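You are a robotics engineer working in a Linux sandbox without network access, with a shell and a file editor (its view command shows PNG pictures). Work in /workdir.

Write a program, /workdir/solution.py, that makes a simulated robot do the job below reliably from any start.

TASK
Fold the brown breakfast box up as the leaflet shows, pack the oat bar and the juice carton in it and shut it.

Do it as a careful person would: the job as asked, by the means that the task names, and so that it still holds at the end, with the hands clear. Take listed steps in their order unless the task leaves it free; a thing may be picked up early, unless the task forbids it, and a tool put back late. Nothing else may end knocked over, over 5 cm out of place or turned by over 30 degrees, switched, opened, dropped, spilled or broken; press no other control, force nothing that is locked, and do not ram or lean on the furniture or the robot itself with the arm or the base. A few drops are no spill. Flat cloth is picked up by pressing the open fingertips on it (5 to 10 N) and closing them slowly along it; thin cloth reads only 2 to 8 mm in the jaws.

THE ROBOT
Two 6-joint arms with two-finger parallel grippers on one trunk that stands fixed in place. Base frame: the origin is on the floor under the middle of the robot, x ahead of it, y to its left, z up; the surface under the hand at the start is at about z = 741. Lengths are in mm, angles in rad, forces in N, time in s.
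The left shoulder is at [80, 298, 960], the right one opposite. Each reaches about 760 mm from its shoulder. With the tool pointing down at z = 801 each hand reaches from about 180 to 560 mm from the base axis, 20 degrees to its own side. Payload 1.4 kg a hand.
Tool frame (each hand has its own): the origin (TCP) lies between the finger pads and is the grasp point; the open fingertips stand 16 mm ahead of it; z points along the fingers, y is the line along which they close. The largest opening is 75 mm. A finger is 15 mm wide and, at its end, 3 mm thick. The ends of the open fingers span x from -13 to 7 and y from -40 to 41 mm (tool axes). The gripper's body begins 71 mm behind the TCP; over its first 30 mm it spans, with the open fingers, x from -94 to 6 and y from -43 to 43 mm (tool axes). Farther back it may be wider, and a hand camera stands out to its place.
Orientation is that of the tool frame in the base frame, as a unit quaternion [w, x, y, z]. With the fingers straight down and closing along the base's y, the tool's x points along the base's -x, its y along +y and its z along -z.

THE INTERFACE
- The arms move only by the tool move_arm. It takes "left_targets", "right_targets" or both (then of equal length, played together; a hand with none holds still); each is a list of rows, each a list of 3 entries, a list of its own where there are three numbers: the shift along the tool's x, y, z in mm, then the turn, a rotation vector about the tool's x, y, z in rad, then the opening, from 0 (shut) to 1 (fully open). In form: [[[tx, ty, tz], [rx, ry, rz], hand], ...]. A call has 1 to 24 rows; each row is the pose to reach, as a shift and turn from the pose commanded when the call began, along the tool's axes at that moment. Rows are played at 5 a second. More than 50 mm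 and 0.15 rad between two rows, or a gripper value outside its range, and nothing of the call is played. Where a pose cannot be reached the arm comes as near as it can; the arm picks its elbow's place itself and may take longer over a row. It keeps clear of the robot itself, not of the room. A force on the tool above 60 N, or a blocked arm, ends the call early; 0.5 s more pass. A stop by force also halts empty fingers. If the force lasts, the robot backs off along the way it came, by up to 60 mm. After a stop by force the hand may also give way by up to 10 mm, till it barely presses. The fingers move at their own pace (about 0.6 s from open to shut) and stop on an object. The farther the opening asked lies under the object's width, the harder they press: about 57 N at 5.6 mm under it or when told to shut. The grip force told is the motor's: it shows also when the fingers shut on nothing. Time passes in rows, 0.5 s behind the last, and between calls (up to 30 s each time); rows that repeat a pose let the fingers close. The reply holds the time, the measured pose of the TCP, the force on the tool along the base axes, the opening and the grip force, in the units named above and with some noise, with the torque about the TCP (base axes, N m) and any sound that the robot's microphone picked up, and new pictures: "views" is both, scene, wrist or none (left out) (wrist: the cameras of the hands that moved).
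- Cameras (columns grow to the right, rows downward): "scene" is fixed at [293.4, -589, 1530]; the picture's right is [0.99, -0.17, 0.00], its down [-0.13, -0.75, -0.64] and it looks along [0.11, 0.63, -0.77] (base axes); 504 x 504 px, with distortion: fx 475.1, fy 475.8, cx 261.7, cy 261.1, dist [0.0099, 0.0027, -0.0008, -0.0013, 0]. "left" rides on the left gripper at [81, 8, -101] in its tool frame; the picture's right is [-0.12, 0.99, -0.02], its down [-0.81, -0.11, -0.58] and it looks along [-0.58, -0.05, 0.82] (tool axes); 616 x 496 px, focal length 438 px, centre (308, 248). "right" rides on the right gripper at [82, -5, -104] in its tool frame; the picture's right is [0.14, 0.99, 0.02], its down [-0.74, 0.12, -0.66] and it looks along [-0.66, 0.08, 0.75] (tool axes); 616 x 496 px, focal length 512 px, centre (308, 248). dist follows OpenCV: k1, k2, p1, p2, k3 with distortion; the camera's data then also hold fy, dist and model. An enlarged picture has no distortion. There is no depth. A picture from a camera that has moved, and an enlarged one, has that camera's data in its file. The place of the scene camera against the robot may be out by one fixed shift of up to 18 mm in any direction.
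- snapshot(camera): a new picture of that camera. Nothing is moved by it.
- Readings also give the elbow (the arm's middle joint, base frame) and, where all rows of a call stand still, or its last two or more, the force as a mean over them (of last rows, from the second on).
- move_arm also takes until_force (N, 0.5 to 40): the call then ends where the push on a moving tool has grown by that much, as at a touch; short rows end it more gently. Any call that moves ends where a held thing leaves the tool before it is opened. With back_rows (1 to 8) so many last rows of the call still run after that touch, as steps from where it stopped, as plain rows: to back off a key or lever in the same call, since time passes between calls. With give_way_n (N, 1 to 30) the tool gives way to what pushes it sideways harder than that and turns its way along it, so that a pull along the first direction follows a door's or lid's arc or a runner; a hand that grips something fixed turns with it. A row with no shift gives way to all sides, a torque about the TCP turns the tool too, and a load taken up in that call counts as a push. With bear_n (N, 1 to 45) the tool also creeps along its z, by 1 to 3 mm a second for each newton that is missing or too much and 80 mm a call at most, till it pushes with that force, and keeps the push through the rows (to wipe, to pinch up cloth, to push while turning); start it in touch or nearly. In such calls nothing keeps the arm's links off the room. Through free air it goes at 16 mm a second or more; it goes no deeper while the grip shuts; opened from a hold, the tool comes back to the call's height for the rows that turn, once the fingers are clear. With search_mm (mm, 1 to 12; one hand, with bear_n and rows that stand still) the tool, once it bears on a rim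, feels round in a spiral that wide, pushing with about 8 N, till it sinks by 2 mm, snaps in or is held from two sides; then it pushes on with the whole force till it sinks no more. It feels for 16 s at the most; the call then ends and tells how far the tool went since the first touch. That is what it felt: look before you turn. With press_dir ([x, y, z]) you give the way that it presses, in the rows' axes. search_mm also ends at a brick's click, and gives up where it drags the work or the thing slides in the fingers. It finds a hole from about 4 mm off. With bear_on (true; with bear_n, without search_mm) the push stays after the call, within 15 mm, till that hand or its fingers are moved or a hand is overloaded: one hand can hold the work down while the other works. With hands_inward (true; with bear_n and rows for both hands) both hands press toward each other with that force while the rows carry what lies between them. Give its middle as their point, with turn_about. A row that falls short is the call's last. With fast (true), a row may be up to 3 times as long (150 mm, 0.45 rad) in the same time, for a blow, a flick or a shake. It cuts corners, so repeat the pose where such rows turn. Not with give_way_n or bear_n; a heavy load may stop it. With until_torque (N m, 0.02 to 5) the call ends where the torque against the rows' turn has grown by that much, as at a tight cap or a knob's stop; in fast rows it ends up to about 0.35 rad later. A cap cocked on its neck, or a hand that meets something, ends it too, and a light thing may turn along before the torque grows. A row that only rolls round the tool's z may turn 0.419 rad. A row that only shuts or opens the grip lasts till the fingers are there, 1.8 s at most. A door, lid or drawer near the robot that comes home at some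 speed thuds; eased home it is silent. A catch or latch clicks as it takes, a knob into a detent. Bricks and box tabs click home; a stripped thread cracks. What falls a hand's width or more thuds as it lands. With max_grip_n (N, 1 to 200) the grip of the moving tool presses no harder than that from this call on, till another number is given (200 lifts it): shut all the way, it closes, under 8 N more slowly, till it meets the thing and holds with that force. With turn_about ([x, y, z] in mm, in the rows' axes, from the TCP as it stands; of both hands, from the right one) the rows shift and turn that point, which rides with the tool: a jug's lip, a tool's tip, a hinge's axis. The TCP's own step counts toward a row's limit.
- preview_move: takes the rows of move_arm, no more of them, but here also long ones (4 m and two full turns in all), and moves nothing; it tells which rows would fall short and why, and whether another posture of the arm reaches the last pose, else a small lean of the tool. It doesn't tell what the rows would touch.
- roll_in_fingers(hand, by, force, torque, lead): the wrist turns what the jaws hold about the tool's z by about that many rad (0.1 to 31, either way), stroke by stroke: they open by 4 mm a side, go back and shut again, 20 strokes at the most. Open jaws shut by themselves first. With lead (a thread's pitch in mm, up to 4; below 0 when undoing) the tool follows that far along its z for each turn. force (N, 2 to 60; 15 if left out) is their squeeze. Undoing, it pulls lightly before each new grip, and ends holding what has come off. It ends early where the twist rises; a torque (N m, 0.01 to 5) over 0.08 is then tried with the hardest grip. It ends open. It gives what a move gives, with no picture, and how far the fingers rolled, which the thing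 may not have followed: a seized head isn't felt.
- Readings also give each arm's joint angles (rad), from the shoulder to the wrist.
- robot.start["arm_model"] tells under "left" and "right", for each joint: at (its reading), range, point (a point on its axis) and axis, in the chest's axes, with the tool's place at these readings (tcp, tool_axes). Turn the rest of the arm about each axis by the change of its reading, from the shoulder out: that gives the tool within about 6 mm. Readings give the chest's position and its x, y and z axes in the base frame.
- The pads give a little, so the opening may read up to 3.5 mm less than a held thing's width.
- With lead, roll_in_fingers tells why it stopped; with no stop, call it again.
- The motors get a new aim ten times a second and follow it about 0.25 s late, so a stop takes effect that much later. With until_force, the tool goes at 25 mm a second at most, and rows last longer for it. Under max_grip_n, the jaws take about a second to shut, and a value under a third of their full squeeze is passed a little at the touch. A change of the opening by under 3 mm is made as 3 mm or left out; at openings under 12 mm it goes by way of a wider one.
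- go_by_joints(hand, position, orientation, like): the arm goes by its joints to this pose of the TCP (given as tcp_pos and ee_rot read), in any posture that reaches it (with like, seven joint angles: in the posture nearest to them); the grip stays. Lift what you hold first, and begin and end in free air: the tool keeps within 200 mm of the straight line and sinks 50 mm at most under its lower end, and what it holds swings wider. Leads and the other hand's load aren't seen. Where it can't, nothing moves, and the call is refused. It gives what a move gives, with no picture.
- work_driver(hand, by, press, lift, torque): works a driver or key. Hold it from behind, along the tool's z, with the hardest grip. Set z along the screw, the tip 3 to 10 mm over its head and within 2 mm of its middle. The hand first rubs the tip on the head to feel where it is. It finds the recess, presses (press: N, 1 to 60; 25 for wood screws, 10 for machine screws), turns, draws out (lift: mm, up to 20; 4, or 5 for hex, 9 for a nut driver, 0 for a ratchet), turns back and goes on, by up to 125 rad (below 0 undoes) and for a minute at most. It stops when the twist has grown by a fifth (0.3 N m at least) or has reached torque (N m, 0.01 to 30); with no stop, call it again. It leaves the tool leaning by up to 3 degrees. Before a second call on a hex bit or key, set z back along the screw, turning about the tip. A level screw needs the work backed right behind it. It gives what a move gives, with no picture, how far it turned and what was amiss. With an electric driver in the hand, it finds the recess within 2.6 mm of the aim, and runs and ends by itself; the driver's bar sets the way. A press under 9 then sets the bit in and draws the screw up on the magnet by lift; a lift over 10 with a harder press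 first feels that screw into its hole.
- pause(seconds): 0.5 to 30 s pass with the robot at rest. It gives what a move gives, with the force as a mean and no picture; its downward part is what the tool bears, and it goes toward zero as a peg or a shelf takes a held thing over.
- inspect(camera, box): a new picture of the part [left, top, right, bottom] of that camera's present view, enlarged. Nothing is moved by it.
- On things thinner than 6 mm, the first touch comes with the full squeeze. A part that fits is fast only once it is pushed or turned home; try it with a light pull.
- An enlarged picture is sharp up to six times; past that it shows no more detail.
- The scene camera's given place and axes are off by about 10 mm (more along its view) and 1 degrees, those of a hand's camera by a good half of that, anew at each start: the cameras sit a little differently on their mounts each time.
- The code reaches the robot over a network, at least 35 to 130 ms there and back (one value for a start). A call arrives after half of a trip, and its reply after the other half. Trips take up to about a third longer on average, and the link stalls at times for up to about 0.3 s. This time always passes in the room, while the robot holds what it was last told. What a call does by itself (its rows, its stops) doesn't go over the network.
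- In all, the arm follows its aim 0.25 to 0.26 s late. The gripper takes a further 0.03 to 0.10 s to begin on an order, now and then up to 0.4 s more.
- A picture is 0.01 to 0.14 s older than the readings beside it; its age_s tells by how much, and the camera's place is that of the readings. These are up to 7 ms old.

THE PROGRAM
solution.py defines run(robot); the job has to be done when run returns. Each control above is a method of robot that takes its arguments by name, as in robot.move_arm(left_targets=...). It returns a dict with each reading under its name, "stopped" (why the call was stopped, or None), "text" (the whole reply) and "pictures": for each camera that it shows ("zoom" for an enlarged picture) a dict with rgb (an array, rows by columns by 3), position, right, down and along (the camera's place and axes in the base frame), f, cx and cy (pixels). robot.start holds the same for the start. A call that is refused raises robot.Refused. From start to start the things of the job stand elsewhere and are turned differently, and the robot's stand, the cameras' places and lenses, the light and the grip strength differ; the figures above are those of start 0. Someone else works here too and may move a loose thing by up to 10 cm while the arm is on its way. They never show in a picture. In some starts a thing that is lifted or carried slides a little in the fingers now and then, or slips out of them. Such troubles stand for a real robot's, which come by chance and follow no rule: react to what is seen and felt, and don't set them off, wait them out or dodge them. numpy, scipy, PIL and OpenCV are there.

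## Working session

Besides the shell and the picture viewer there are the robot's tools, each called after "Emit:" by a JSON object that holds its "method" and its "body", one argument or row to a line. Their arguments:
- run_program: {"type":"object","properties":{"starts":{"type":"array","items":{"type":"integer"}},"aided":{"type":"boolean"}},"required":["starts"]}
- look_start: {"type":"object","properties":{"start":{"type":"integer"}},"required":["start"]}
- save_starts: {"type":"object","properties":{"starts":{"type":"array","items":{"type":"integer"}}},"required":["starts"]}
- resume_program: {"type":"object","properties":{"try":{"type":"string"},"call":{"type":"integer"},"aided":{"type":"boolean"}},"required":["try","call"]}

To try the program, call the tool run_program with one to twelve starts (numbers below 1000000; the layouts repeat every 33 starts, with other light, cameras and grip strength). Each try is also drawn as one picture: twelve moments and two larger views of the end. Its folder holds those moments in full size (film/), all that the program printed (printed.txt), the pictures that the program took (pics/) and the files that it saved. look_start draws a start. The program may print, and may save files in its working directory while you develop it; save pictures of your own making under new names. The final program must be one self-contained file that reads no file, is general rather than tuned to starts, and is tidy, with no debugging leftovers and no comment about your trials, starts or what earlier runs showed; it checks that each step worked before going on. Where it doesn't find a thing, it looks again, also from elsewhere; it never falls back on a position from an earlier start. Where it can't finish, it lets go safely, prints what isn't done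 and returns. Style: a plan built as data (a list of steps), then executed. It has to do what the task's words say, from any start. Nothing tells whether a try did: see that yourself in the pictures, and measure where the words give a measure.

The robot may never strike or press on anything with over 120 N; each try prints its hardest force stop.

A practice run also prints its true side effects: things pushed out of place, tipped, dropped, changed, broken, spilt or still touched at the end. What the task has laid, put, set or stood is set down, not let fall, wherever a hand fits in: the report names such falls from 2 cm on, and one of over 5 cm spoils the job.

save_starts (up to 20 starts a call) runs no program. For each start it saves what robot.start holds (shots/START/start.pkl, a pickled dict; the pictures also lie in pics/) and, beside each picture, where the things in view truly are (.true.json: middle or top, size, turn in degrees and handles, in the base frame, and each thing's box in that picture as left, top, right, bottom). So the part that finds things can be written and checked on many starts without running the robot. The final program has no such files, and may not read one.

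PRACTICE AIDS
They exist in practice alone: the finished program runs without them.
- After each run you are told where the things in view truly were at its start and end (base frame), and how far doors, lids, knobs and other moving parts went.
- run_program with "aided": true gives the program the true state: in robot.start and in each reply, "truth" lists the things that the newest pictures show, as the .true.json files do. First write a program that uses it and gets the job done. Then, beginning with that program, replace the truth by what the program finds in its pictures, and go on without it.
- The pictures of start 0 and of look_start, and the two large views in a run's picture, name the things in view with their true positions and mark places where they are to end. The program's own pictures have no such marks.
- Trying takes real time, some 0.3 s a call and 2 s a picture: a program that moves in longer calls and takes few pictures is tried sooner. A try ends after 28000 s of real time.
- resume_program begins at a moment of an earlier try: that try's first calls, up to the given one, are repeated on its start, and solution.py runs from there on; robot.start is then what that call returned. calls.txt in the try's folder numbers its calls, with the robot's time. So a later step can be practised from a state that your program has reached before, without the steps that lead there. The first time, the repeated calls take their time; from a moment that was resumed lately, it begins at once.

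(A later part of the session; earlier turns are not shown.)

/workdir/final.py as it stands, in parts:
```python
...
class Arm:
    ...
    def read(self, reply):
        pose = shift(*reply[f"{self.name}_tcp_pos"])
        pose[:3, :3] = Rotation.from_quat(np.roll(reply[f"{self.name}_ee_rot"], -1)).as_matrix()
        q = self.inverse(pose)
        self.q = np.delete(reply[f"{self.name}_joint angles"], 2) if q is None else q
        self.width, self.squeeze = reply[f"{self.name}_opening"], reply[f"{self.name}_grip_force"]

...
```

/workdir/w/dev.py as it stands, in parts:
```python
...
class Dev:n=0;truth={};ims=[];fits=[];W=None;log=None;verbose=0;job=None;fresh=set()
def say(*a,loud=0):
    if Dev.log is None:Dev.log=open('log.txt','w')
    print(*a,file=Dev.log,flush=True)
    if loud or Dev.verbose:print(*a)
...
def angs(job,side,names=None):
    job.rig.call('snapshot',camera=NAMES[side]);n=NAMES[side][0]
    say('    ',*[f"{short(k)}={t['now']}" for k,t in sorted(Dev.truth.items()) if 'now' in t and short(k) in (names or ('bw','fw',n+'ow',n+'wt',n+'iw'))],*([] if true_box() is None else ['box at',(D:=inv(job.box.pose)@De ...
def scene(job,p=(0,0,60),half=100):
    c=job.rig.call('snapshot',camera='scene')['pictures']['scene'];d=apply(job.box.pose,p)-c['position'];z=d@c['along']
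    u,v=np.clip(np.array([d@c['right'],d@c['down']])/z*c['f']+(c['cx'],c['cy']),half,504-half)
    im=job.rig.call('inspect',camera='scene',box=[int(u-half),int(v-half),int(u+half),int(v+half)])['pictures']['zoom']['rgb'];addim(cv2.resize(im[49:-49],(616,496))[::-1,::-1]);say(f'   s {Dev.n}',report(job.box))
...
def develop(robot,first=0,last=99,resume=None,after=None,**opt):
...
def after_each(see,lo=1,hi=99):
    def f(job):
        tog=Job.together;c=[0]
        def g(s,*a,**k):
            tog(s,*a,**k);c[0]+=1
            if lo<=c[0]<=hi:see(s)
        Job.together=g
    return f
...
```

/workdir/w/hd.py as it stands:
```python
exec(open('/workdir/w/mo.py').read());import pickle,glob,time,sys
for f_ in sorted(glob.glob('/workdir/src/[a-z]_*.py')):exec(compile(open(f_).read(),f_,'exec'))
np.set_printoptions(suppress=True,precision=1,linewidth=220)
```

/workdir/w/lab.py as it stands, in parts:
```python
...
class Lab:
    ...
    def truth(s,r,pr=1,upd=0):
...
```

```bash
cd /workdir && cat src/c_arm.py
```

```text
# ---------------------------------------------------------------------------------- the arms

FULL = 75.
TIP = shift(0.5, 0, 14)
TOOL = shift(-44, 0, -166.3) @ DOWN
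LOWEST = np.array([-2.583, -1.536, .035, -1.536, .035, -2.059])
HIGHEST = np.array([3.019, 2.059, 3.054, 1.536, 3.107, 2.059])
STIFFNESS = np.array([80, 80, 80, 10, 10, 10.])               # N m per rad
FRICTION = np.array([6, 7.6, 6.8, 20, 19, 20]) / 1e3          # rad that a moving joint trails
LOAD_FRICTION = np.array([0, 2.15, 2.15, 10, 12, 0]) / 1e3    # the same, per N m of load
FLEX = np.array([1, 1.2, 0, 6, 6, 6]) / 1e3                   # rad per N m that the motor doesn't read
PLAY = np.array([2.8, 2.8, 2.8, 6.5, 6.5, 6.5]) / 1e3         # rad of backlash to either side
MASSES = [(1, (0, 0, 132), 1.5), (2, (122, 0, 50), 1.), (3, (0, 0, -50), .5), (4, (0, 0, -35), .4),
          (5, (0, 0, -75), .7)]
SLACK = .15
TRUNK = Block(shift(58, 0, 830), np.array([100, 360, 45]))

# Balls that cover an arm: link, x, y, z, radius, and which way the ball moves as the jaws open.
BALLS = np.array(
    [(1, 0, 0, z, 44, 0) for z in (130, 200, 264)]
    + [(2, x, 0, 60, r, 0) for x, r in ((30, 36), (80, 35), (125, 35), (165, 35), (205, 42), (248, 48))]
    + [(3, 44, 0, -36, 37, 0), (3, 71, 0, -76, 38, 0), (4, 5, 0, 0, 37, 0)]
    + [(6, -43, 0, -145, 33, 0), (6, -44, 0, -110, 32, 0)]
    + [(6, x, y, -86, 15, 0) for x in (-82, -45, -8) for y in (-30, 30)]
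    + [(6, x, 0, z, r, 0) for x, z, r in ((25, -108, 9), (45, -110, 8), (65, -114, 8), (90, -118, 17))]
    + [(6, x, y * jaw, z, r, jaw) for jaw in (-1, 1) for x, y, z, r in
       ((0, 1, 9, 5), (-3, 2, -5, 6), (-10, 4, -22, 10), (-3, 10, -52, 12), (-40, 8, -50, 12), (-82, 12, -65, 10))],
    float)


class Arm:
    """Kinematics of one arm, its calibration, and what it was last told."""

    def __init__(self, side, reply):
        self.side, self.name = side, NAMES[side]
        self.shoulder = np.array([60, -300 * side, 960.])
        self.joints = [(shift(*self.shoulder), 2, side, 0), (shift(20), 1, 1, 0), (shift(z=264), 1, 1, np.pi / 2),
                       (shift(245, 0, 60), 1, 1, np.pi / 2), (shift(z=-74), 0, -side, np.pi / 2),
                       (np.eye(4), 2, -side, 0)]
        self.set_errors(np.zeros(23))
        self.friction, self.sag = np.ones(6), np.zeros(6)
        self.read(reply)
        self.command, self.wanted = self.q.copy(), self.q.copy()
        self.motion, self.trim, self.wrench = np.zeros(6), np.zeros(6), np.zeros(6)
        self.goal, self.opening = self.tip(), FULL
        self.in_step = False
        self.berth = 0  # extra room to leave to the trunk

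    def set_errors(self, errors):
        """Takes the errors of the shoulder's place, the camera's mount, the joints' zeros, flex and play."""
        self.errors = errors
        self.base = shift(*errors[3:6]) @ about(self.shoulder, turn((errors[:3] + (0, -16, 0)) / 1e3))
        self.mount = shift(*errors[9:12]) @ turn(errors[6:9] / 1e3)
        self.zeros = errors[12:18] / 1e3
        self.flex = FLEX + np.r_[0, errors[[18, 19, 20, 20, 20]]] / 1e3
        self.play = PLAY + np.repeat(errors[21:], 3) / 1e3

    def read(self, reply):
        pose = shift(*reply[f"{self.name}_tcp_pos"])
        pose[:3, :3] = Rotation.from_quat(np.roll(reply[f"{self.name}_ee_rot"], -1)).as_matrix()
        q = self.inverse(pose)
        self.q = np.delete(reply[f"{self.name}_joint angles"], 2) if q is None else q
        self.width, self.squeeze = reply[f"{self.name}_opening"], reply[f"{self.name}_grip_force"]

    def frames(self, q):
        """The poses of the six links and the tool, for one set of joint angles or many."""
        pose, frames = np.eye(4), []
        for (offset, axis, sign, zero), angle in zip(self.joints, np.transpose(q)):
            pose = pose @ offset @ spin(axis, sign * (angle - zero))
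            frames.append(pose)
        return np.stack(frames + [pose @ TOOL], -3)

    def tool(self, q):
        return self.frames(q)[-1]

    def inverse(self, tool):
        wrist = tool @ inv(TOOL)
        x, y, z = wrist[:3, 3] - self.shoulder
        bearing = np.arctan2(y, x)
        rest = spin(2, -bearing) @ wrist
        pitch, roll = np.arctan2(rest[0, 2], rest[2, 2]), np.arctan2(rest[1, 0], rest[1, 1])
        out, up = np.hypot(x, y) - 20 + 74 * np.sin(pitch), z + 74 * np.cos(pitch)
        upper, fore = 264, np.hypot(245, 60)
        bend = (out ** 2 + up ** 2 - upper ** 2 - fore ** 2) / (2 * upper * fore)
        if abs(bend) > 1:
            return None
        lift = np.arctan2(out, up) - np.arctan2(fore * np.sqrt(1 - bend ** 2), upper + fore * bend)
        elbow = np.arccos(bend) + np.arctan2(60, 245)
        return np.array([self.side * bearing, lift, elbow, pitch + np.pi - lift - elbow,
                         np.pi / 2 + self.side * np.arcsin(np.clip(rest[1, 2], -1, 1)), -self.side * roll])

    def statics(self, q):
        """The torques of gravity on the joints, and the Jacobian (m, rad) of the fingertips."""
        frames = self.frames(q)
        axes = np.array([sign * frame[:3, axis] for (_, axis, sign, _), frame in zip(self.joints, frames)])
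        origins, gravity = frames[:6, :3, 3], np.zeros(6)
        for link, centre, mass in MASSES:
            lever = apply(frames[link], centre) - origins
            gravity[:link + 1] += (9.81e-3 * mass * (lever[:, 0] * axes[:, 1] - lever[:, 1] * axes[:, 0]))[:link + 1]
        return gravity, np.hstack([np.cross(axes, (frames[6] @ TIP)[:3, 3] - origins) / 1e3, axes]).T

    def true_joints(self, q, motion=0, wrench=np.zeros(6)):
        gravity, jacobian = self.statics(q)
        load = gravity - jacobian.T @ wrench
        return q + self.zeros + self.flex * load + self.play * np.clip(load / .25 - motion, -1, 1)

    def tip(self):
        """Where the middle between the fingertips truly is."""
        return self.base @ self.tool(self.true_joints(self.q, self.motion, self.wrench)) @ TIP

    def solve(self, tip, slack=0.):
        """The joint readings that put the fingertips at a pose, or None if it is out of reach.

        A wrist joint at its end may leave the hand's turn short by `slack` rad.
        """
        exact = self.inverse(inv(self.base) @ tip @ inv(TIP))
        if exact is None:
            return None
        exact = 2 * exact - self.true_joints(exact)
        q = exact.clip(LOWEST + .07, HIGHEST - .07)
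        if (abs(q - exact) > np.repeat((0, slack), 3)).any():
            return None
        for _ in range(2 * int((q != exact).any())):
            lack = ((self.tool(exact) - self.tool(q)) @ TIP)[:3, 3]
            q[:3] += np.linalg.solve(self.statics(q)[1][:3, :3], lack / 1e3)
        return q

    def order(self, q, wrench):
        """The command that brings the soft joints to q while the hand exerts a wrench."""
        self.motion = np.clip(self.motion + (q - self.wanted) / .002, -1, 1)
        self.wanted, self.wrench = q, wrench
        gravity, jacobian = self.statics(q)
        torque = jacobian.T @ wrench
        lead = self.motion * self.friction * (FRICTION + LOAD_FRICTION * abs(gravity - torque))
        lead += self.true_joints(q) - self.true_joints(q, self.motion, wrench)
        return np.clip(q + lead + (torque - self.sag * gravity) / STIFFNESS + self.trim, LOWEST + .04, HIGHEST - .04)

    def lack(self):
        """What the joints still lack of the posture that is wanted."""
        return self.true_joints(self.wanted) - self.true_joints(self.q, self.motion, self.wrench)

    def halt(self):
        """Drops what was wanted, so that the next move begins where the hand is."""
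        self.wanted, self.goal, self.wrench, self.trim = self.q, self.tip(), np.zeros(6), np.zeros(6)

    def off_goal(self):
        return apart(self.tip(), self.goal)[0]

    def insist(self, share=.7):
        """Makes the next commands lead by more, where something holds the hand back."""
        self.trim = np.clip(self.trim + share * self.lack(), -.12, .12)

    def relax(self):
        self.trim = np.zeros(6)

    def learn_lag(self, views):
        """Learns each joint's friction and sag from how far it lagged its command in some views."""
        lags = np.array([view.command - view.q for view in views])
        gravity = np.array([self.statics(view.q)[0] for view in views])
        rubs = np.array([view.motion for view in views]) * (FRICTION + LOAD_FRICTION * abs(gravity))
        for joint, noise in enumerate(FRICTION / 3):
            causes = np.c_[rubs[:, joint], -gravity[:, joint] / STIFFNESS[joint]] / noise
            rows, values = np.vstack([causes, np.diag([3, 25])]), np.r_[lags[:, joint] / noise, 3, 0]
            self.friction[joint], self.sag[joint] = np.linalg.lstsq(rows, values, rcond=None)[0]

    def balls(self, q, opening):
        local = np.c_[BALLS[:, 1:4], np.ones(len(BALLS))]
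        local[:, 1] += BALLS[:, 5] * opening / 2
        frames = self.base @ self.frames(q + self.zeros)
        return np.einsum("...kij,kj->...ki", frames[..., BALLS[:, 0].astype(int), :3, :], local)


class Router:
    """Finds a way through free air for one arm, by its joints."""

    def __init__(self, arm, other, blocks, opening):
        self.arm, self.opening = arm, opening
        self.other = other.balls(other.q, other.opening)
        self.to_block = inv(np.array([block.pose for block in [TRUNK] + blocks]))[:, :3]
        self.half = np.array([TRUNK.half + arm.berth] + [block.half for block in blocks])

    def gaps(self, q):
        """For each posture, the gap to the trunk, to each block and to the other arm."""
        balls, radii = self.arm.balls(q, self.opening), BALLS[:, 4]
        local = np.einsum("bij,nkj->nkbi", self.to_block[..., :3], balls[:, 6:]) + self.to_block[..., 3]
        blocks = (norm(np.maximum(abs(local) - self.half, 0), axis=-1) - radii[6:, None]).min(1)
        other = (norm(balls[:, :, None] - self.other, axis=-1) - radii[:, None] - radii).min((1, 2))
        return np.c_[blocks, other - 18]

    def length(self, start, end):
        return norm(self.arm.balls(start, 0) - self.arm.balls(end, 0), axis=-1).max(-1)

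    def route(self, start, end):
        """The postures to pass, ending with `end`. Near its ends the way may be as tight as they are."""
        ends = np.array([start, end])
        at_ends = self.gaps(ends) - 2

        def free(first, second, margin):
            q = np.linspace(first, second, int(self.length(first, second) / 14) + 3)
            allowed = [gap + .25 * self.length(q, posture)[:, None] for posture, gap in zip(ends, at_ends)]
            return (self.gaps(q) >= np.minimum(np.minimum(*allowed), margin)).all()

        if free(start, end, 22):
            return [end]
        random = np.random.default_rng(0)
        detours = [(out, -up, fold * up, 0, 0, 0) for out in (.25, 0, -.25, -.5) for up in (.05, .3, .6) for fold in (0, 1)]
        detours += list(random.normal(size=(30, 6)) * random.uniform(.1, .45, (30, 1)))
        vias = (np.linspace(start, end, 5)[:, None] + detours).reshape(-1, 6)
        vias = vias.clip(LOWEST + (1, .9, .45, .5, .25, .15), HIGHEST - (1, .3, .4, .1, .25, .15))
        vias = vias[self.gaps(vias).min(1) > 22]
        vias = vias[np.argsort(self.length(vias, start) + self.length(vias, end))]
        for margin in (22, 10):
            after, before = [], []
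            for via in vias:
                from_start, to_end = free(start, via, margin), free(via, end, margin)
                if from_start and to_end:
                    return [via, end]
                after += [via] * int(from_start)
                before += [via] * int(to_end)
            for first, second in itertools.product(after[:45:3], before[:45:3]):
                if free(first, second, margin):
                    return [first, second, end]
        raise Trouble(f"the {self.arm.name} arm finds no free way")


# A waypoint: the fingertips' pose, the opening, and the force and moment (N m) to exert there.
# A pose or an opening that is left out stays as it is.
At = namedtuple("At", "pose opening force moment", defaults=(None, None, (0, 0, 0), (0, 0, 0)))


class Rig:
    """Moves the arms along true poses, making up for their soft joints."""

    def __init__(self, robot):
        self.robot = robot
        self.arms = {side: Arm(side, robot.start) for side in NAMES}
        self.clicks = 0

    def call(self, control, **arguments):
        try:
            reply = getattr(self.robot, control)(**arguments)
        except self.robot.Refused as refusal:
            raise Trouble(f"{control} was refused: {refusal}") from refusal
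        if "left_tcp_pos" in reply:
            for arm in self.arms.values():
                arm.read(reply)
        self.clicks += sum(line.count("click") for line in reply["text"].splitlines() if line.startswith("heard"))
        return reply

    def play(self, rows, laden=False, **options):
        """Sends {arm: [(joint command, opening), ...]} to the robot. `laden` tells that a thing is carried.

        The robot also stops where card merely slides off a finger. The rows then go on from there.
        """
        stops = 0
        while any(rows.values()):
            targets = {}
            for arm, steps in rows.items():
                start = inv(arm.tool(arm.command))
                moves = [(start @ arm.tool(q), opening) for q, opening in steps[:24]]
                targets[f"{arm.name}_targets"] = [[move[:3, 3].tolist(), rotvec(move).tolist(), opening / FULL]
                                                  for move, opening in moves]
            reply = self.call("move_arm", **targets, **options)
            reason = reply["stopped"]
            if not reason:
                rows = self.rows_left(rows, reply["text"])
                continue
            slid, stops = re.search(r"row (\d+).*held thing", reason), stops + 1
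            first, count = int(slid[1]) - 1 if slid else 0, max(map(len, rows.values()))
            rows = {arm: rows.get(arm, [(arm.command, arm.opening)] * count)[first:] for arm in self.arms.values()}
            self.lose_step(rows)
            lost = any(f"{arm.name} hand" in reason and steps[0][1] == 0 and not 1.3 < arm.width < 11
                       for arm, steps in rows.items())
            if not slid or lost or laden or stops > 8:
                self.give_up(rows, reason.split(";")[0])
            lead_in = {arm: [] for arm in rows}
            self.extend(lead_in, {arm: steps[0][0] for arm, steps in rows.items()})
            rows = {arm: [(q, steps[0][1]) for q, _ in lead_in[arm]] + steps for arm, steps in rows.items()}

    def rows_left(self, rows, text):
        """Notes which rows a call has played. It ends at a row that falls short, if only by a lean of the tool."""
        shorts = re.findall(r"(\w+) hand out of reach.*?row (\d+)(.*)", text)
        played = int(shorts[0][1]) if shorts else 24
        for arm, steps in rows.items():
            arm.command = steps[:played][-1][0]
        short = [arm for arm in rows for name, _, _ in shorts if name == arm.name]
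        if any("by 0.0 mm" not in lack for _, _, lack in shorts):
            for arm in short:
                arm.berth = min(arm.berth + 10 * ("robot's body" in text), 20)
            self.lose_step(short)
            self.give_up(rows, "a pose was out of reach")
        for arm in short:
            self.resume_step(arm)
        return {arm: steps[played:] for arm, steps in rows.items()}

    @staticmethod
    def lose_step(arms):
        """Notes that arms no longer follow their last command, but hold where they are."""
        for arm in arms:
            arm.command, arm.in_step = arm.q, False

    @staticmethod
    def give_up(arms, reason):
        for arm in arms:
            arm.halt()
        raise Trouble(reason)

    @staticmethod
    def extend(rows, commands):
        """Adds one command for each arm to the rows, in as many rows as the robot needs for it."""
        last = {arm: rows[arm][-1][0] if rows[arm] else arm.command for arm in rows}
        steps = np.array([apart(arm.tool(last[arm]), arm.tool(commands[arm])) for arm in rows])
        count = int((steps / (46, 8)).max()) + 1
        for arm in rows:
            rows[arm] += [(q, arm.opening) for q in np.linspace(last[arm], commands[arm], count + 1)[1:]]

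    def move(self, paths, frame, speed=150, dwell=0, **options):
        """Takes arms together along straight lines through their waypoints, given in a frame."""
        rows = {arm: [] for arm in paths}
        for index in range(max(map(len, paths.values()))):
            legs, seconds = {}, 0
            for arm, path in paths.items():
                point = path[min(index, len(path) - 1)]
                point = point if isinstance(point, At) else At(point)
                goal = arm.goal if point.pose is None else frame @ point.pose
                wrench = np.r_[frame[:3, :3] @ point.force, frame[:3, :3] @ point.moment]
                arm.opening = arm.opening if point.opening is None else float(point.opening)
                legs[arm] = arm.goal, goal, arm.wrench, wrench
                distance, angle = apart(arm.goal, goal)
                seconds = max(seconds, distance / speed, angle / 35, norm((wrench - arm.wrench)[:3]) / 20)
            for share in np.linspace(0, 1, max(1, int(np.ceil(5 * seconds - .01))) + 1)[1:]:
                commands = {}
                for arm, (start, goal, before, after) in legs.items():
                    arm.goal = blend(start, goal, share)
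                    q = arm.solve(arm.goal, SLACK)
                    if q is None:
                        raise Trouble(f"the {arm.name} arm cannot reach {arm.goal[:3, 3].round()}")
                    commands[arm] = arm.order(q, before + share * (after - before))
                self.extend(rows, commands)
        self.play({arm: steps + steps[-1:] * dwell for arm, steps in rows.items()}, **options)

    def resume_step(self, arm):
        """Gives an arm an absolute command for where it is, so that the relative ones add up again."""
        tool = arm.tool(arm.command)
        self.call("go_by_joints", hand=arm.name, position=tool[:3, 3].tolist(),
                  orientation=np.roll(Rotation.from_matrix(tool[:3, :3]).as_quat(), 1).tolist(),
                  like=np.insert(arm.command, 2, 0).tolist())
        arm.in_step = True

    def travel(self, arm, tip, blocks, opening=None):
        """Takes an arm through free air to a pose, round the blocks and the other arm."""
        end = arm.solve(tip, SLACK)
        if end is None:
            raise Trouble(f"the {arm.name} arm cannot reach {tip[:3, 3].round()}")
        opening = arm.opening if opening is None else float(opening)
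        router = Router(arm, self.arms[-arm.side], blocks, max(opening, arm.opening))
        route = router.route(arm.wanted, end)
        if not arm.in_step:
            self.resume_step(arm)
        rows, arm.opening, arm.goal, arm.trim = {arm: []}, opening, tip, np.zeros(6)
        for via in route:
            start = arm.wanted
            count = int(max(router.length(start, via) / 26, norm(via - start) / .1)) + 3
            for share in (1 - cos(np.linspace(0, 180, count)[1:])) / 2:
                self.extend(rows, {arm: arm.order(start + share * (via - start), np.zeros(6))})
        self.play({arm: rows[arm] + rows[arm][-1:]})

    def settle(self, arm):
        """Works off what a hand still lacks of its goal."""
        for _ in range(2):
            error = arm.lack()
            if arm.off_goal() < .8:
                return
            off = abs(error) > np.array([1, 1, 1, 2, 2, 6]) * 1.2e-3
            onward = np.sign(error) * arm.motion > .9
            arm.motion = np.where(off, np.sign(error), arm.motion)
            fresh = np.where(onward, arm.command + error, arm.order(arm.wanted, arm.wrench))
            rows = {arm: []}
            self.extend(rows, {arm: np.where(off, fresh, arm.command)})
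            self.play({arm: rows[arm] + rows[arm][-1:]})
```

```bash
cd /workdir && cat w/dev.py; ls runs/190_start111/ | head -60
```

```text
# development harness: state persistence, truth comparison, montage
exec(open('/workdir/w/hd.py').read());import os,traceback
short=lambda n:''.join(w[0] for w in n.split()) if n not in('flap','lid') else n
class Dev:n=0;truth={};ims=[];fits=[];W=None;log=None;verbose=0;job=None;fresh=set()
def say(*a,loud=0):
    if Dev.log is None:Dev.log=open('log.txt','w')
    print(*a,file=Dev.log,flush=True)
    if loud or Dev.verbose:print(*a)
_call=Rig.call
def call(s,control,**kw):
    r=_call(s,control,**kw);Dev.n+=1
    t=[l for l in r['text'].split('\n') if l and not l.startswith(('left_','right_','chest','time_s','taken')) and 'joints allow' not in l and 'cy of its own' not in l]
    if t or r['stopped']:say('   !!',Dev.n,str(t)[:150].replace('; the commanded pose is now the measured one',''))
    if r.get('truth'):
        if control!='snapshot' or Dev.moved:Dev.truth={}
        Dev.truth.update({t['name'].replace('brown breakfast box','').strip().replace('tuck flap','flap').replace('lid wing','wing'):t for t in r['truth']})
    Dev.moved=control!='snapshot'
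    return r
Rig.call=call;Dev.moved=1
def true_box():
    T=Dev.truth
    if '' not in T:return None
    t=T[''];Q=[(complex(*p),complex(*T[n]['pivot'][:2])) for n,p in(('front wall',(0,-66.5)),('back wall',(0,66.5)),('left outer wall',(-108.3,0)),('right outer wall',(108.3,0))) if n in T]+[(0,complex(*t['centre'][:2]))]
    a,c=np.array(Q).T;z=((c-c.mean())*np.conj(a-a.mean())).sum()+3300*np.exp(1j*np.radians(t['yaw']));z/=abs(z);o=c.mean()-z*a.mean()
    return shift(o.real,o.imag,t['centre'][2]-1.5)@rz(np.degrees(np.angle(z)))
def addim(im,label=''):
    im=im[::-1,::-1].copy();cv2.putText(im,f'{Dev.n} {label}',(4,34),0,1.2,(255,255,0),3);Dev.ims.append(im);cv2.imwrite(f'o{Dev.n:03}_{len(Dev.ims):03}.jpg',im[...,::-1])
def flush():
    cv2.imwrite('/workdir/w/m.png',np.zeros((8,8),'uint8'))
    if Dev.ims:
        n=len(Dev.ims)
        for f in('m.png','/workdir/w/m.png'):montage(Dev.ims,2 if n<5 else 3 if n<10 else 4 if n<21 else 5 if n<31 else 6,1100 if n<21 else 1300,f)
def report(box,was=None):
    o='';B=true_box()
    if was is not None:D=inv(was.pose)@box.pose;o+=f'moved {D[:3,3]} {heading(D):.1f} '
    if B is not None and Dev.W is not None:D=inv(Dev.W@B)@box.pose;o+=f"ERR {D[:3,3]} {heading(D):.1f}"+(f" t{Dev.truth['']['tilt']}" if Dev.truth['']['tilt'] else '')
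    for n in CREASES:
        t=Dev.truth.get(n,{}).get('now');e=box.angles[n]
        if (t is not None and abs(t-e)>3.5) or (was is not None and abs(e-Dev.last.get(n,0))>4):o+=f" {short(n)}={e:.0f}"+('' if t is None else f'({t:.0f})');Dev.last[n]=e
    return o
Dev.last={}
_adopt=Job.adopt
def adopt(s,fit,*a,**k):
    say(f'   # {Dev.n} {fit.support():.2f}/{fit.agrees.sum()}',report(fit.box,s.box))
    for v in fit.views:addim(overlay(v,fit.box))
    if Dev.keep:
        V=[copy.deepcopy(v) for v in fit.views]
        for v in V:v.raw=(v.raw-.5).clip(0,255).astype('uint8')
        dump((Dev.n,V,s.box,fit.box,Dev.truth,Dev.W,Dev.args),f'fit{Dev.n:03}.pkl')
    return _adopt(s,fit,*a,**k)
_refit=Job.refit
def refit(s,views,creases=None,loose=ON_TABLE):Dev.args=(creases,loose);return _refit(s,views,creases,loose)
Job.refit=refit;Dev.args=None
Job.adopt=adopt;Dev.keep=1
def peek(job,side,box=True):
    v=job.view(side);say(f'   o {Dev.n}',report(job.box));addim(overlay(v,job.box if box else None))
def angs(job,side,names=None):
    job.rig.call('snapshot',camera=NAMES[side]);n=NAMES[side][0]
    say('    ',*[f"{short(k)}={t['now']}" for k,t in sorted(Dev.truth.items()) if 'now' in t and short(k) in (names or ('bw','fw',n+'ow',n+'wt',n+'iw'))],*([] if true_box() is None else ['box at',(D:=inv(job.box.pose)@Dev.W@true_box())[:3,3],round(heading(D),1)]))
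def scene(job,p=(0,0,60),half=100):
    c=job.rig.call('snapshot',camera='scene')['pictures']['scene'];d=apply(job.box.pose,p)-c['position'];z=d@c['along']
    u,v=np.clip(np.array([d@c['right'],d@c['down']])/z*c['f']+(c['cx'],c['cy']),half,504-half)
    im=job.rig.call('inspect',camera='scene',box=[int(u-half),int(v-half),int(u+half),int(v+half)])['pictures']['zoom']['rgb'];addim(cv2.resize(im[49:-49],(616,496))[::-1,::-1]);say(f'   s {Dev.n}',report(job.box))
_measure=Item.measure
def measure(s,views,level,*a,**k):
    e=_measure(s,views,level,*a,**k);t=Dev.truth.get(s.name);o=''
    if t and Dev.W is not None and s.pose is not None:o=f"ERR {(s.block().pose[:3,3]-apply(Dev.W,t['centre']))} {wrap(heading(s.pose)-heading(Dev.W)-t['yaw']-90*(s.name[0]=='j'),180):.0f} true size {t['size']}"
    say(f'   i {Dev.n} {s.name} {e:.1f}',*([] if s.pose is None else [s.pose[:2,3],round(heading(s.pose)),s.size]),o)
    for v in views[-1:]:
        im=overlay(v,None)
        if s.pose is not None:cv2.polylines(im,[cv2.convexHull(v.project(apply(s.pose,s.CORNERS*s.size))[0].astype('int32'))],1,(255,0,255),2)
        if Dev.items:addim(im)
    return e
Item.measure=measure;Dev.items=1
_tog=Job.together
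def together(s,paths,frame=None,**kw):
    _tog(s,paths,frame,**kw);F=inv(s.box.pose if frame is None else frame);o=[]
    for k in paths:
        a=s.arms[k];g,J=a.statics(a.q);fr=a.friction*(FRICTION+LOAD_FRICTION*abs(g));f=np.linalg.lstsq((J[:3]/STIFFNESS/fr).T,(a.command-a.q+a.sag*g/STIFFNESS)/fr-a.motion,rcond=None)[0]
        o.append(f"{a.name[0]} {(F@a.goal)[:3,3].round().astype(int)} e{(F@a.tip()-F@a.goal)[:3,3]} f{F[:3,:3]@f} w{a.width}"+(f' g{a.squeeze}' if a.width>25 and a.squeeze>1 else '')+(f" rot{np.degrees(rotvec(F@a.tip()@inv(F@a.goal)))}\n     q{a.q} lack{(a.lack()*1e3).round()} lead{((a.command-a.q)*1e3).round()} m{a.motion}\n" if Dev.joints else ''))
    if Dev.moves:say(Dev.n,' | '.join(o))
Job.together=together;Dev.moves=1;Dev.joints=0
class Pk(pickle.Pickler):
    def persistent_id(s,o):
        if isinstance(o,type) and globals().get(o.__name__) is o and o.__name__ in('Job','Rig','Arm','Camera','View','Box','Item','Block','At'):return o.__name__
        if o is Dev.robot:return 'robot'
        if callable(o) and getattr(o,'__name__','')=='<lambda>':return 'lambda'
class Un(pickle.Unpickler):
    def persistent_load(s,k):return Dev.robot if k=='robot' else None if k=='lambda' else globals()[k]
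Dev.robot=object()
def dump(o,f):Pk(open(f,'wb')).dump(o)
def undump(f):return Un(open(f,'rb')).load()
def mark(job,name):
    dump((job,Dev.W,Dev.n,Dev.last),f'state_{Dev.n}.pkl');say(f'== {Dev.n}: {name}')
def restore(run,n):
    job,Dev.W,Dev.n,Dev.last=undump(glob.glob(f'/workdir/runs/{run}*/state_{n}.pkl')[0])
    class R:start=pickle.load(open('/workdir/shots/6/start.pkl','rb'))
    new=Job(R)
    for a,b in [(job,new),(job.rig,new.rig)]+[(job.arms[s],new.arms[s]) for s in NAMES]+[(job.items[k],new.items[k]) for k in job.items]:a.__dict__={**b.__dict__,**a.__dict__}
    for k,i in breakfast().items():
        for a in('colour','weight'):setattr(job.items[k],a,getattr(i,a))
    return job
def logged(f):
    def g(job,*a):
        try:return f(job,*a)
        except Trouble as e:say('RETRY',Dev.n,e,[f'{f.name}:{f.lineno}' for f in traceback.extract_tb(e.__traceback__) if '/src/' in f.filename][:3]);dump((job,Dev.W,Dev.n,Dev.last),f'state_{Dev.n}.pkl');raise
    return g
def develop(robot,first=0,last=99,resume=None,after=None,**opt):
    Dev.robot=robot
    for k,v in opt.items():setattr(Dev,k,v)
    job=restore(*resume) if resume else Job(robot);Dev.job=job;t=time.time()
    if 'before' in opt:opt['before'](job)
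    try:
        for i,step in list(enumerate(PLAN))[first:last]:
            mark(job,f'{i} {step.title}');carry_out(job,step._replace(action=logged(step.action)))
            if i==0:
                T=[k for k in robot.start.get('truth',[]) if k['name'].startswith('brown')];Dev.truth={t['name'][20:]:t for t in T};B=true_box()
                if B is None:job.face(1,job.box.pose[:3,3]);job.view(1);B=true_box();job.rest(1)
                if B is not None:Dev.W=job.box.pose@inv(B)
                say('box',job.box.pose[:3,3],round(heading(job.box.pose)),'far',round(job.far))
                for a in job.arms.values():say(a.errors,a.friction,a.sag*100)
        mark(job,'end')
        if after:after(job);mark(job,'end2')
        say(f'done {time.time()-t:.0f}s',loud=1)
    except Trouble as e:say('TROUBLE',Dev.n,e,[f'{f.name}:{f.lineno}' for f in traceback.extract_tb(e.__traceback__) if '/src/' in f.filename][:3],loud=1)
    except Exception:say(traceback.format_exc()[-900:],loud=1)
    dump((job,Dev.W,Dev.n,Dev.last),'state_last.pkl');flush()

def stepwise(lo,hi,see):
    "split the moves of calls lo..hi (counted unsplit) into single waypoints, calling see(job) after each"
    def f(job):
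        go=Job.go;c=[0]
        def split(s,side,*path,**kw):
            c[0]+=1
            if not lo<=c[0]<=hi:return go(s,side,*path,**kw)
            for p in path:go(s,side,p,**kw);see(s)
        Job.go=split
    return f
_seen_in=Item.seen_in
_mid=Item.middle_in
def mid(s,box,view):
    p=_mid(s,box,view);t=Dev.truth.get(s.name);say(f'   mid {Dev.n} {s.name[0]}',p,*(['true',apply(inv(box.pose)@Dev.W,t['centre']),round(wrap(t['yaw']+heading(Dev.W)-heading(box.pose),90))] if t else []),'room',(91,51)-s.size[:2]/2)
    addim(overlay(view[0],box))
    return p
Item.middle_in=mid
def seen_in(s,box,view,*a):
    P=_seen_in(s,box,view,*a);say(f'   in {Dev.n} {s.name[0]} {len(P)}',*([P.min(0)[:2],P.max(0)[:2]] if len(P) else []))
    if Dev.inside:addim(overlay(view,None))
    return P
Item.seen_in=seen_in;Dev.inside=0
def show(job,tag='',names=('bw','fw','low','liw','row','riw','rfe','lfe')):
    for s in NAMES:job.rig.call('snapshot',camera=NAMES[s])
    job.rig.call('snapshot',camera='scene')
    T=Dev.truth
    say(tag,'tilt',T.get('',{}).get('tilt'),*[f"{short(k)}={t.get('now')}/z{t['centre'][2]-job.level+Dev.W[2,3]:.0f}" for k,t in sorted(T.items()) if short(k) in names])
def after_each(see,lo=1,hi=99):
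    def f(job):
        tog=Job.together;c=[0]
        def g(s,*a,**k):
            tog(s,*a,**k);c[0]+=1
            if lo<=c[0]<=hi:see(s)
        Job.together=g
    return f
_approach=Job.approach
def approach(s,side,pose,opening):
    v=Job.view;got=[]
    def view(j,k):got.append(v(j,k));return got[-1]
    Job.view=view
    try:_approach(s,side,pose,opening)
    finally:
        Job.view=v
        if got:
            V=copy.deepcopy(got[0]);V.raw=(V.raw-.5).clip(0,255).astype('uint8');who=traceback.extract_stack()[-2].name
            dump((who,side,V,s.box,s.level),f'near{Dev.n:03}.pkl');say('   near',Dev.n,who,side,round((c:=Cover(got,s.level)).score(b:=c.search(s.box))-c.score(s.box)),round(apart(b.pose,s.box.pose)[0]))
Job.approach=approach
def tab(job,side):
    n=NAMES[side];job.rig.call('snapshot',camera=n);T=Dev.truth
    if not all(k in T for k in side_parts(side)[:3]):job.rig.call('snapshot',camera='scene');job.rig.call('snapshot',camera=NAMES[-side])
    A=[T.get(k,{}).get('now') for k in side_parts(side)[:3]]
    say('      tab',A,'' if None in A else apply(swung('right inner wall',*A),(253.3,35,1.5))[::2].round(1),'ears',[T.get(k,{}).get('now') for k in side_parts(side)[3:]],'fw/bw',[T.get(k,{}).get('now') for k in('front wall','back wall')],'g',job.arms[side].squeeze)
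def inbox(job,tag=''):
    for c in('left','scene','right'):job.rig.call('snapshot',camera=c)
    T=Dev.truth;B=true_box()
    say('    ',tag,'tilt',T.get('',{}).get('tilt'),*([] if B is None else [B[:3,3],round(heading(B),1)]+[f"{n[0]} {apply(inv(B),T[n]['centre'])}" for n in job.items if n in T]),*[f"{short(k)} z{T[k]['centre'][2]}" for k in('left wall top','right wall top','front wall','back wall') if k in T])
_seen_at=Item.seen_at
def seen_at(s,pose,view,*a):
    r=_seen_at(s,pose,view,*a);V=copy.deepcopy(view);V.raw=(V.raw-.5).clip(0,255).astype('uint8')
    dump((s,pose,V,Dev.truth.get(s.name),Dev.W,r),f'seen{Dev.n:03}.pkl');say('   seen_at',Dev.n,s.name,r)
    return r
Item.seen_at=seen_at
calls.txt
film
film.png
fit147.pkl
fit156.pkl
fit168.pkl
fit178.pkl
fit189.pkl
fit202.pkl
fit214.pkl
fit225.pkl
fit238.pkl
fit251.pkl
fit276.pkl
fit293.pkl
fit305.pkl
fit317.pkl
fit338.pkl
fit354.pkl
fit393.pkl
fit404.pkl
fit420.pkl
fit463.pkl
fit485.pkl
fit487.pkl
fit497.pkl
fit508.pkl
fit514.pkl
fit546.pkl
fit576.pkl
fit590.pkl
fit610.pkl
log.txt
m.png
near171.pkl
near517.pkl
near520.pkl
near548.pkl
near551.pkl
near592.pkl
near595.pkl
o085_001.jpg
o114_002.jpg
o119_003.jpg
o143_004.jpg
o147_005.jpg
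o147_006.jpg
o156_007.jpg
o156_008.jpg
o160_009.jpg
o164_010.jpg
o168_011.jpg
o168_012.jpg
o178_013.jpg
o189_014.jpg
o189_015.jpg
o202_016.jpg
o202_017.jpg
o214_018.jpg
o214_019.jpg
```

```bash
cd /workdir && cat src/f_job.py; cat src/z_plan.py
```

```text
# ----------------------------------------------------------------------------------- the job

ON_TABLE = (8, 8, 1, .3, .3, 2)  # how far a box that stands on the table may be off


class Job:
    """The robot, what it knows of the things, and the moves and looks that the steps are made of."""

    def __init__(self, robot):
        self.rig = Rig(robot)
        self.arms = self.rig.arms
        self.cameras = {side: Camera(arm, robot.start["pictures"][arm.name]) for side, arm in self.arms.items()}
        self.items = breakfast()
        self.box = None
        self.holder = None  # the side whose hand holds the box
        self.anchor = None  # the pose in which that hand has the box standing on the table
        self.wary = True  # whether a step is begun anew on a mere doubt
        self.level = 755.  # the table is no higher than this, till it has been seen
        self.near, self.far = 300., 640.  # between these the table is known to be there, and free of the leaflet's stand

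    def blocks(self):
        table = Block(shift(500, 0, self.level - 50), np.array([400, 900, 50]))
        stand = Block(shift(self.far + 20, 0, self.level) @ ry(20) @ shift(50, 0, 200), np.array([50, 450, 200]))
        things = [item.block() for item in self.items.values() if item.pose is not None]
        return [table, stand] + things + (self.box.blocks() if self.box else [])

    def stand_at(self, x, y, angle):
        return shift(x, y, self.level) @ rz(angle)

    def bearing(self, side, point):
        """The direction from a point to an arm's shoulder."""
        x, y = self.arms[side].shoulder[:2] - point[:2]
        return np.degrees(np.arctan2(y, x))

    def fly(self, side, pose, opening=None):
        self.rig.travel(self.arms[side], pose, self.blocks(), opening)

    def reach(self, side, pose, opening=None):
        """Goes through free air to a pose in the box frame."""
        self.fly(side, self.box.pose @ pose, opening)

    def approach(self, side, pose, opening):
        """The same for a box that no hand holds. Makes sure that it has not been moved meanwhile."""
        self.reach(side, pose, opening)
        if self.wary and Cover([self.view(side)], self.level).shows_moved(self.box):
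            raise Trouble("the box is no longer where it was")

    def rest(self, side):
        self.fly(side, shift(290, -390 * side, 950) @ aim(180), FULL)

    def go(self, side, *path, **options):
        """Goes straight through waypoints in the box frame."""
        self.together({side: path}, **options)

    def together(self, paths, frame=None, **options):
        frame = self.box.pose if frame is None else frame
        self.rig.move({self.arms[side]: path for side, path in paths.items()}, frame, **options)

    def miss(self, side):
        """Where a hand is, from its goal, along the box's axes."""
        arm = self.arms[side]
        return (arm.tip() - arm.goal)[:3, 3] @ self.box.pose[:3, :3]

    def pinch(self, *sides):
        """Shuts the fingers on card."""
        self.together({side: [At(opening=0)] for side in sides}, dwell=3, max_grip_n=200)
        self.check_pinch(*sides)

    def check_pinch(self, *sides):
        for side in sides:
            if self.arms[side].width < 1.3:
                raise Trouble(f"the {NAMES[side]} hand does not hold the card")

    def let_go(self, side, opening=25, back=70):
        """Unloads a hand, opens it and draws it back along its fingers."""
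        self.go(side, At(), At(opening=opening), dwell=2)
        if self.holder == side:
            self.holder = None
        self.go(side, self.arms[side].goal @ shift(z=-back), frame=BASE, speed=80, max_grip_n=200)

    def let_crease_set(self, seconds):
        """Keeps a crease bent for a while, so that it springs back less."""
        self.rig.call("pause", seconds=seconds)

    def held(self):
        """The holding hand's pose in the box frame."""
        return inv(self.box.pose) @ self.anchor

    def keeping(self, push):
        """The waypoint in which the holding hand presses the box down, as if on the middle of its floor."""
        return At(self.held(), None, -push * Z, -.09 * push * self.holder * Y)

    def reseat(self):
        """Loosens the holding hand for a moment, so that a box that has slid in it stands flat again."""
        side, arm = self.holder, self.arms[self.holder]
        self.go(side, At(self.held(), force=-2 * Z), At(), At(), At(opening=arm.width + 13), speed=40, dwell=2)
        self.rig.settle(arm)
        self.pinch(side)
        self.go(side, At(force=-2 * Z))

    def view(self, side):
        name = NAMES[side]
        picture = self.rig.call("snapshot", camera=name)["pictures"][name]
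        return View(self.cameras[side], picture, self.arms[-side])

    def face(self, side, point, swing=0, lean_toward=0, lean=0, distance=300):
        """Aims a camera at a point, from as near to the given way as the arm can.

        The swing and the lean's direction count from the bearing of the shoulder.
        """
        arm, bearing = self.arms[side], self.bearing(side, point)
        router = Router(arm, self.arms[-side], self.blocks(), FULL)
        for ease, more in ((1, 0), (.85, 0), (.85, 10), (.6, 10), (.6, -15), (.4, 20), (0, 25), (0, 40)):
            orientation = aim(bearing + side * swing * ease, bearing + side * lean_toward * ease, lean + more)
            pose = self.cameras[side].tip_to_see(point, orientation, distance)
            q = arm.solve(pose)
            if q is not None and q[1] > -.4 and .45 < q[2] < 2.8 and router.gaps(q[None]).min() > 25:
                self.fly(side, pose, FULL)
                return True
        return False

    def look(self, side, point, creases=None, loose=ON_TABLE, **ways):
        """Finds the box anew, aiming a camera at a point of it. `creases` tells how far each may be off."""
        return self.refit(self.views_of(side, point, **ways), creases, loose)

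    def refit(self, views, creases=None, loose=ON_TABLE):
        """Fits the box as it is believed to be, and tries other angles for the creases that are in doubt."""
        def merit(fit):
            surprise = sum(abs(fit.box.angles[name] - self.box.angles[name]) / spread for name, spread in creases.items())
            sunk = max(0, self.level - 5 - min(block.pose[2, 3] for block in fit.box.blocks()))
            return cover.score(fit.box) + .15 * fit.agrees.sum() - .3 * (~fit.agrees).sum() - surprise - 20 * sunk

        creases, cover = creases or {}, Cover(views, self.level)
        fit = Fit(self.box, views, loose, creases)
        if fit.support() < .6:
            fit = max(fit, Fit(cover.search(self.box), views, loose, creases), key=merit)
        for name, spread in creases.items():
            if spread > 3 and (fit.support(name) < .8 or fit.doubt(name) > 3):
                starts = [Box(fit.box.pose, {**fit.box.angles, name: self.box.angles[name] + step * spread})
                          for step in (-4.5, -3, -1.5, 1.5, 3, 4.5)]
                fit = max(fit, *(Fit(start, views, loose, creases) for start in starts), key=merit)
        return self.adopt(fit)

    def adopt(self, fit):
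        if fit.support() < .5:
            raise Trouble("the box does not look as expected")
        self.box.pose = fit.box.pose
        self.box.angles.update(fit.box.angles)
        return fit

    def free_sides(self):
        return [side for side in NAMES if side != self.holder]

    def free_hands(self, keep=None):
        """Takes the hands, but for the one to keep, off whatever they touch."""
        for side, arm in self.arms.items():
            arm.halt()
            if side == keep and 1.3 < arm.width < 11:
                self.go(side, At(opening=0, force=-Z))
            elif self.box and arm.goal[2, 3] < self.level + 280:
                for back in (60, 25, 0):
                    with suppress(Trouble):
                        self.let_go(side, min(arm.width + 14, FULL), back)
                        break

    def recover(self, creases):
        """Gets ready to try a step again: frees the hands and sees how the box and some creases stand."""
        self.free_hands(self.holder)
        for side in self.free_sides():
            self.rest(side)
        if self.holder:
            self.reseat()
        if self.box:
            middles = [block.pose[:3, 3] for name, block in zip(PANELS, Box(BASE, self.box.angles).blocks()) if name in creases]
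            views = [view for side in self.free_sides()
                     for view in self.views_of(side, np.mean([(40 * side, 0, 40), *middles], 0))]
            self.refit(views, dict.fromkeys(creases, 15), (15, 15, 1, .5, .5, 5))

    def views_of(self, side, point, ways=((0, 0, 15), (55, 20, 15))):
        """Views of a point of the box from several ways."""
        return [self.view(side) for way in ways if self.face(side, apply(self.box.pose, point), *way)] or [self.view(side)]


# ---------------------------------------------------------------------------------- the plan

# `creases` names those that may stand at any angle when the step has gone wrong.
Step = namedtuple("Step", "title action arguments creases", defaults=((), ()))

PLAN = [
    Step("find the things and calibrate", learn_the_place),
    Step("put the oat bar aside", put_aside, ["oat bar"]),
    Step("put the juice carton aside", put_aside, ["juice carton"]),
    Step("square the blank", square_blank),
    Step("lay the oat bar ready", put_aside, ["oat bar"]),
    Step("lay the juice carton ready", put_aside, ["juice carton"]),
    Step("raise the back wall", raise_back_wall, [], ["back wall", "right back ear"]),
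    Step("hold the back wall upright", hold_back_wall, [], ["back wall"]),
    Step("raise the front wall", raise_front_wall, [], ["front wall", "right front ear"]),
    Step("crease the front wall", crease_front_wall, [], ["front wall"]),
    Step("fold the right back ear in", fold_ear, [1, 1], ["right back ear"]),
    Step("fold the right front ear in", fold_ear, [1, -1], ["right front ear"]),
    Step("roll the right side wall over its ears", close_side_wall, [1], side_parts(1)),
    Step("take the box by its right wall", hold_side_wall, [1, 425, 0, -90]),
    Step("fold the left back ear in", fold_ear, [-1, 1], ["left back ear"]),
    Step("fold the left front ear in", fold_ear, [-1, -1], ["left front ear"]),
    Step("roll the left side wall over its ears", close_side_wall, [-1], side_parts(-1)),
    Step("pack the oat bar", pack, ["oat bar", 22, 14]),
    Step("push the oat bar to the back", push_back, ["oat bar"]),
    Step("pack the juice carton", pack, ["juice carton", -17, -4]),
    Step("keep the juice carton off the walls", clear_walls, ["juice carton"]),
    Step("fold the tuck flap", fold_flap, [], ["flap"]),
    Step("set the box down", set_box_down),
    Step("fold the wings into the box", fold_wings, [], ["lid", "right wing", "left wing"]),
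    Step("tuck the flap in", tuck_flap, [], ["lid", "flap"]),
    Step("press the lid shut", press_lid, [], ["lid"]),
]
TRIES = 3


def carry_out(job, step):
    for attempt in range(1, TRIES + 1):
        job.wary = attempt < TRIES
        try:
            if attempt > 1:
                job.recover(step.creases)
            return step.action(job, *step.arguments)
        except Trouble as trouble:
            print(f"Could not {step.title} (attempt {attempt}): {trouble}.")
    raise Trouble(f"could not {step.title}")


def run(robot):
    job = Job(robot)
    for number, step in enumerate(PLAN):
        try:
            carry_out(job, step)
        except Trouble:
            print("Not done: " + "; ".join(rest.title for rest in PLAN[number:]) + ".")
            job.free_hands()
            break
    else:
        print("The box is folded, packed and shut.")
    for side in NAMES:
        with suppress(Trouble):
            job.rest(side)
```

```bash
cd /workdir && cat > solution.py <<'E'
exec(open('/workdir/w/dev.py').read())
TRIES=1
def see(job):
    scene(job,(0,0,90),55);angs(job,1,('lid','flap','rw','lw','bw'));say('      tilt',Dev.truth.get('',{}).get('tilt'))
def run(robot):develop(robot,first=24,last=25,resume=('190_start111',546),before=after_each(see,2,13))
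E
cat w/lg; cat w/ov; cat w/pv
```

```text
#!/bin/bash
n=$(ls /workdir/runs | tail -1 | cut -c1-3)
for f in /workdir/runs/${RUN:-$n}*/log.txt; do echo $f | cut -d/ -f4; grep -v '^\[' $f | sed -n "/${1:-.}/,${2:+/$2/}$([ -z "$2" ] && echo '$')p" | sed -E 's/ +/ /g; s/\[ /[/g; s/ [rl](wt|iw)=(89|9[01])\([89][0-9]\)//g' | cut -c1-170; done
#!/usr/bin/env python
# w/ov run_start:lo-hi ... (or run_start:-k for the last k) -> w/m.png
import sys,glob,cv2,os
exec(open('/workdir/w/mo.py').read())
ims=[]
for a in sys.argv[1:]:
    r,s=a.split(':');n,_,st=r.partition('_');F=sorted(glob.glob(f'/workdir/runs/{n}_start{st or "*"}/o*.jpg'))
    if s.startswith('-'):F=F[int(s):]
    else:
        R=[(int(p.split('-')[0]),int(p.split('-')[-1])) for p in s.split(',')];F=[f for f in F if any(lo<=int(os.path.basename(f)[1:].split('_')[0])<=hi for lo,hi in R)]
    for f in F:
        im=cv2.imread(f)[...,::-1].copy();cv2.putText(im,'s'+st,(520,34),0,1.2,(255,0,0),3);ims.append(im)
n=len(ims);montage(ims,2 if n<5 else 3 if n<10 else 4 if n<21 else 5,1100 if n<21 else 1300,'/workdir/w/m.png')
#!/usr/bin/env python
# w/pv run_start:lo:hi (slice of the try's own pictures) -> w/m.png
import sys,glob,cv2,os
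exec(open('/workdir/w/mo.py').read())
ims=[]
for a in sys.argv[1:]:
    r,lo,hi=a.split(':');n,_,st=r.partition('_');d=f'/workdir/runs/{n}_start{st}';F=sorted(glob.glob(d+'/pics/*.png'));F=[f for f in F if not os.path.basename(f).startswith('000')]
    C=[l.split()[0] for l in open(d+'/calls.txt') if 'snapshot' in l]
    for f,c in list(zip(F,C[-len(F):]))[int(lo):int(hi) if hi else None]:
        im=cv2.imread(f)[::-1,::-1,::-1].copy();cv2.putText(im,f's{st} {c} {os.path.basename(f).split("_")[1][0]}',(4,34),0,1.2,(255,255,0),3);ims.append(im)
n=len(ims);montage(ims,2 if n<5 else 3 if n<10 else 4 if n<21 else 5 if n<31 else 6,1100 if n<21 else 1300,'/workdir/w/m.png')
```

Emit:
{"method": "resume_program", "body": {
  "try": "190_start111",
  "call": 546,
  "aided": true
}}

```text
start 111: the program ran to its end; ended at 1290 s after 64 calls; force stops 0; side effects: none; picture: runs/191_start111/film.png
truly, at the start (base frame, mm): brown breakfast box middle [393.0, 104.0, 743.0], turned -89.0 degrees; oat bar middle [391.0, -240.0, 751.0], turned -13.0 degrees; brown breakfast box inside top [397.0, 104.0, 745.0], turned -89.0 degrees; juice carton middle [257.0, 445.0, 756.0], turned 154.0 degrees; brown breakfast box left inner wall middle [389.0, 322.0, 743.0], turned to 0.0 degrees (shut 90.0, open 0.0); brown breakfast box left wall top middle [390.0, 284.0, 743.0], turned to 0.0 degrees (shut 90.0, open 0.0); brown breakfast box left outer wall middle [390.0, 247.0, 743.0], turned to 0.0 degrees (shut 90.0, open 0.0); brown breakfast box right front ear middle [297.0, -33.0, 743.0], turned to -0.0 degrees (shut 90.0, open 0.0); brown breakfast box left front ear middle [291.0, 236.0, 743.0], turned to -0.0 degrees (shut 90.0, open 0.0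); brown breakfast box front wall middle [293.0, 102.0, 743.0], turned to 0.0 degrees (shut 90.0, open 0.0); brown breakfast box left back ear middle [490.0, 241.0, 743.0], turned to 0.0 degrees (shut 90.0, open 0.0); brown breakfast box right outer wall middle [396.0, -39.0, 743.0], turned to 0.0 degrees (shut 90.0, open 0.0); brown breakfast box right wall top middle [397.0, -77.0, 743.0], turned to 0.0 degrees (shut 90.0, open 0.0); brown breakfast box right inner wall middle [398.0, -114.0, 743.0], turned to 0.0 degrees (shut 90.0, open 0.0); brown breakfast box right back ear middle [496.0, -29.0, 743.0], turned to 0.0 degrees (shut 90.0, open 0.0); brown breakfast box left lid wing middle [592.0, 231.0, 743.0], turned to 0.0 degrees (shut 90.0, open 0.0)
truly, at the end (base frame, mm): brown breakfast box middle [291.0, 12.0, 743.0], turned -103.0 degrees; oat bar middle [323.0, -38.0, 754.0], turned 76.0 degrees; juice carton middle [282.0, 57.0, 759.0], turned -15.0 degrees; brown breakfast box left lid wing middle [318.0, 107.0, 849.0], turned to 87.2 degrees (shut 90.0, open 0.0); brown breakfast box lid middle [316.0, 6.0, 864.0], turned to 36.0 degrees (shut 90.0, open 0.0); brown breakfast box left wall top middle [315.0, 115.0, 813.0], turned to 84.4 degrees (shut 90.0, open 0.0); brown breakfast box tuck flap middle [248.0, 22.0, 918.0], turned to 48.2 degrees (shut 90.0, open 0.0); brown breakfast box right lid wing middle [273.0, -84.0, 849.0], turned to 87.3 degrees (shut 90.0, open 0.0); brown breakfast box left inner wall middle [314.0, 111.0, 779.0], turned to 94.9 degrees (shut 90.0, open 0.0); brown breakfast box left outer wall middle [316.0, 118.0, 778.0], turned to 89.6 degrees (shut 90.0, open 0.0); brown breakfast box back wall middle [355.0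, -3.0, 778.0], turned to 91.1 degrees (shut 90.0, open 0.0); brown breakfast box right wall top middle [267.0, -90.0, 813.0], turned to 83.0 degrees (shut 90.0, open 0.0); brown breakfast box right back ear middle [302.0, -98.0, 776.0], turned to 89.6 degrees (shut 90.0, open 0.0); brown breakfast box right inner wall middle [268.0, -86.0, 779.0], turned to 96.4 degrees (shut 90.0, open 0.0); brown breakfast box right outer wall middle [266.0, -93.0, 778.0], turned to 89.6 degrees (shut 90.0, open 0.0); brown breakfast box front wall middle [226.0, 28.0, 778.0], turned to 89.6 degrees (shut 90.0, open 0.0)
truly, parts that move: brown breakfast box left inner wall turns from 90 (shut) to 0 (open) degrees: 0 at the start, 0 to 109.6 on the way, 94.9 at the end; brown breakfast box left wall top turns from 90 (shut) to 0 (open) degrees: 0 at the start, 0 to 99.5 on the way, 84.4 at the end; brown breakfast box left outer wall turns from 90 (shut) to 0 (open) degrees: 0 at the start, 0 to 90.4 on the way, 89.6 at the end; brown breakfast box right front ear turns from 90 (shut) to 0 (open) degrees: -0 at the start, -39.8 to 137.6 on the way, 89.6 at the end; brown breakfast box left front ear turns from 90 (shut) to 0 (open) degrees: -0 at the start, -39.5 to 147.9 on the way, 89.6 at the end; brown breakfast box front wall turns from 90 (shut) to 0 (open) degrees: 0 at the start, -0.2 to 152 on the way, 89.6 at the end; brown breakfast box left back ear turns from 90 (shut) to 0 (open) degrees: 0 at the start, -1.9 to 145.4 on the way, 89.6 at the end; brown breakfast box right outer wall turns from 90 (shut) to 0 (open) degrees: 0 at the start, -0.6 to 90.4 on the way, 89.6 at the end
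Could not tuck the flap in (attempt 1): the box does not look as expected.
TROUBLE 610 could not tuck the flap in ['carry_out:48']
```

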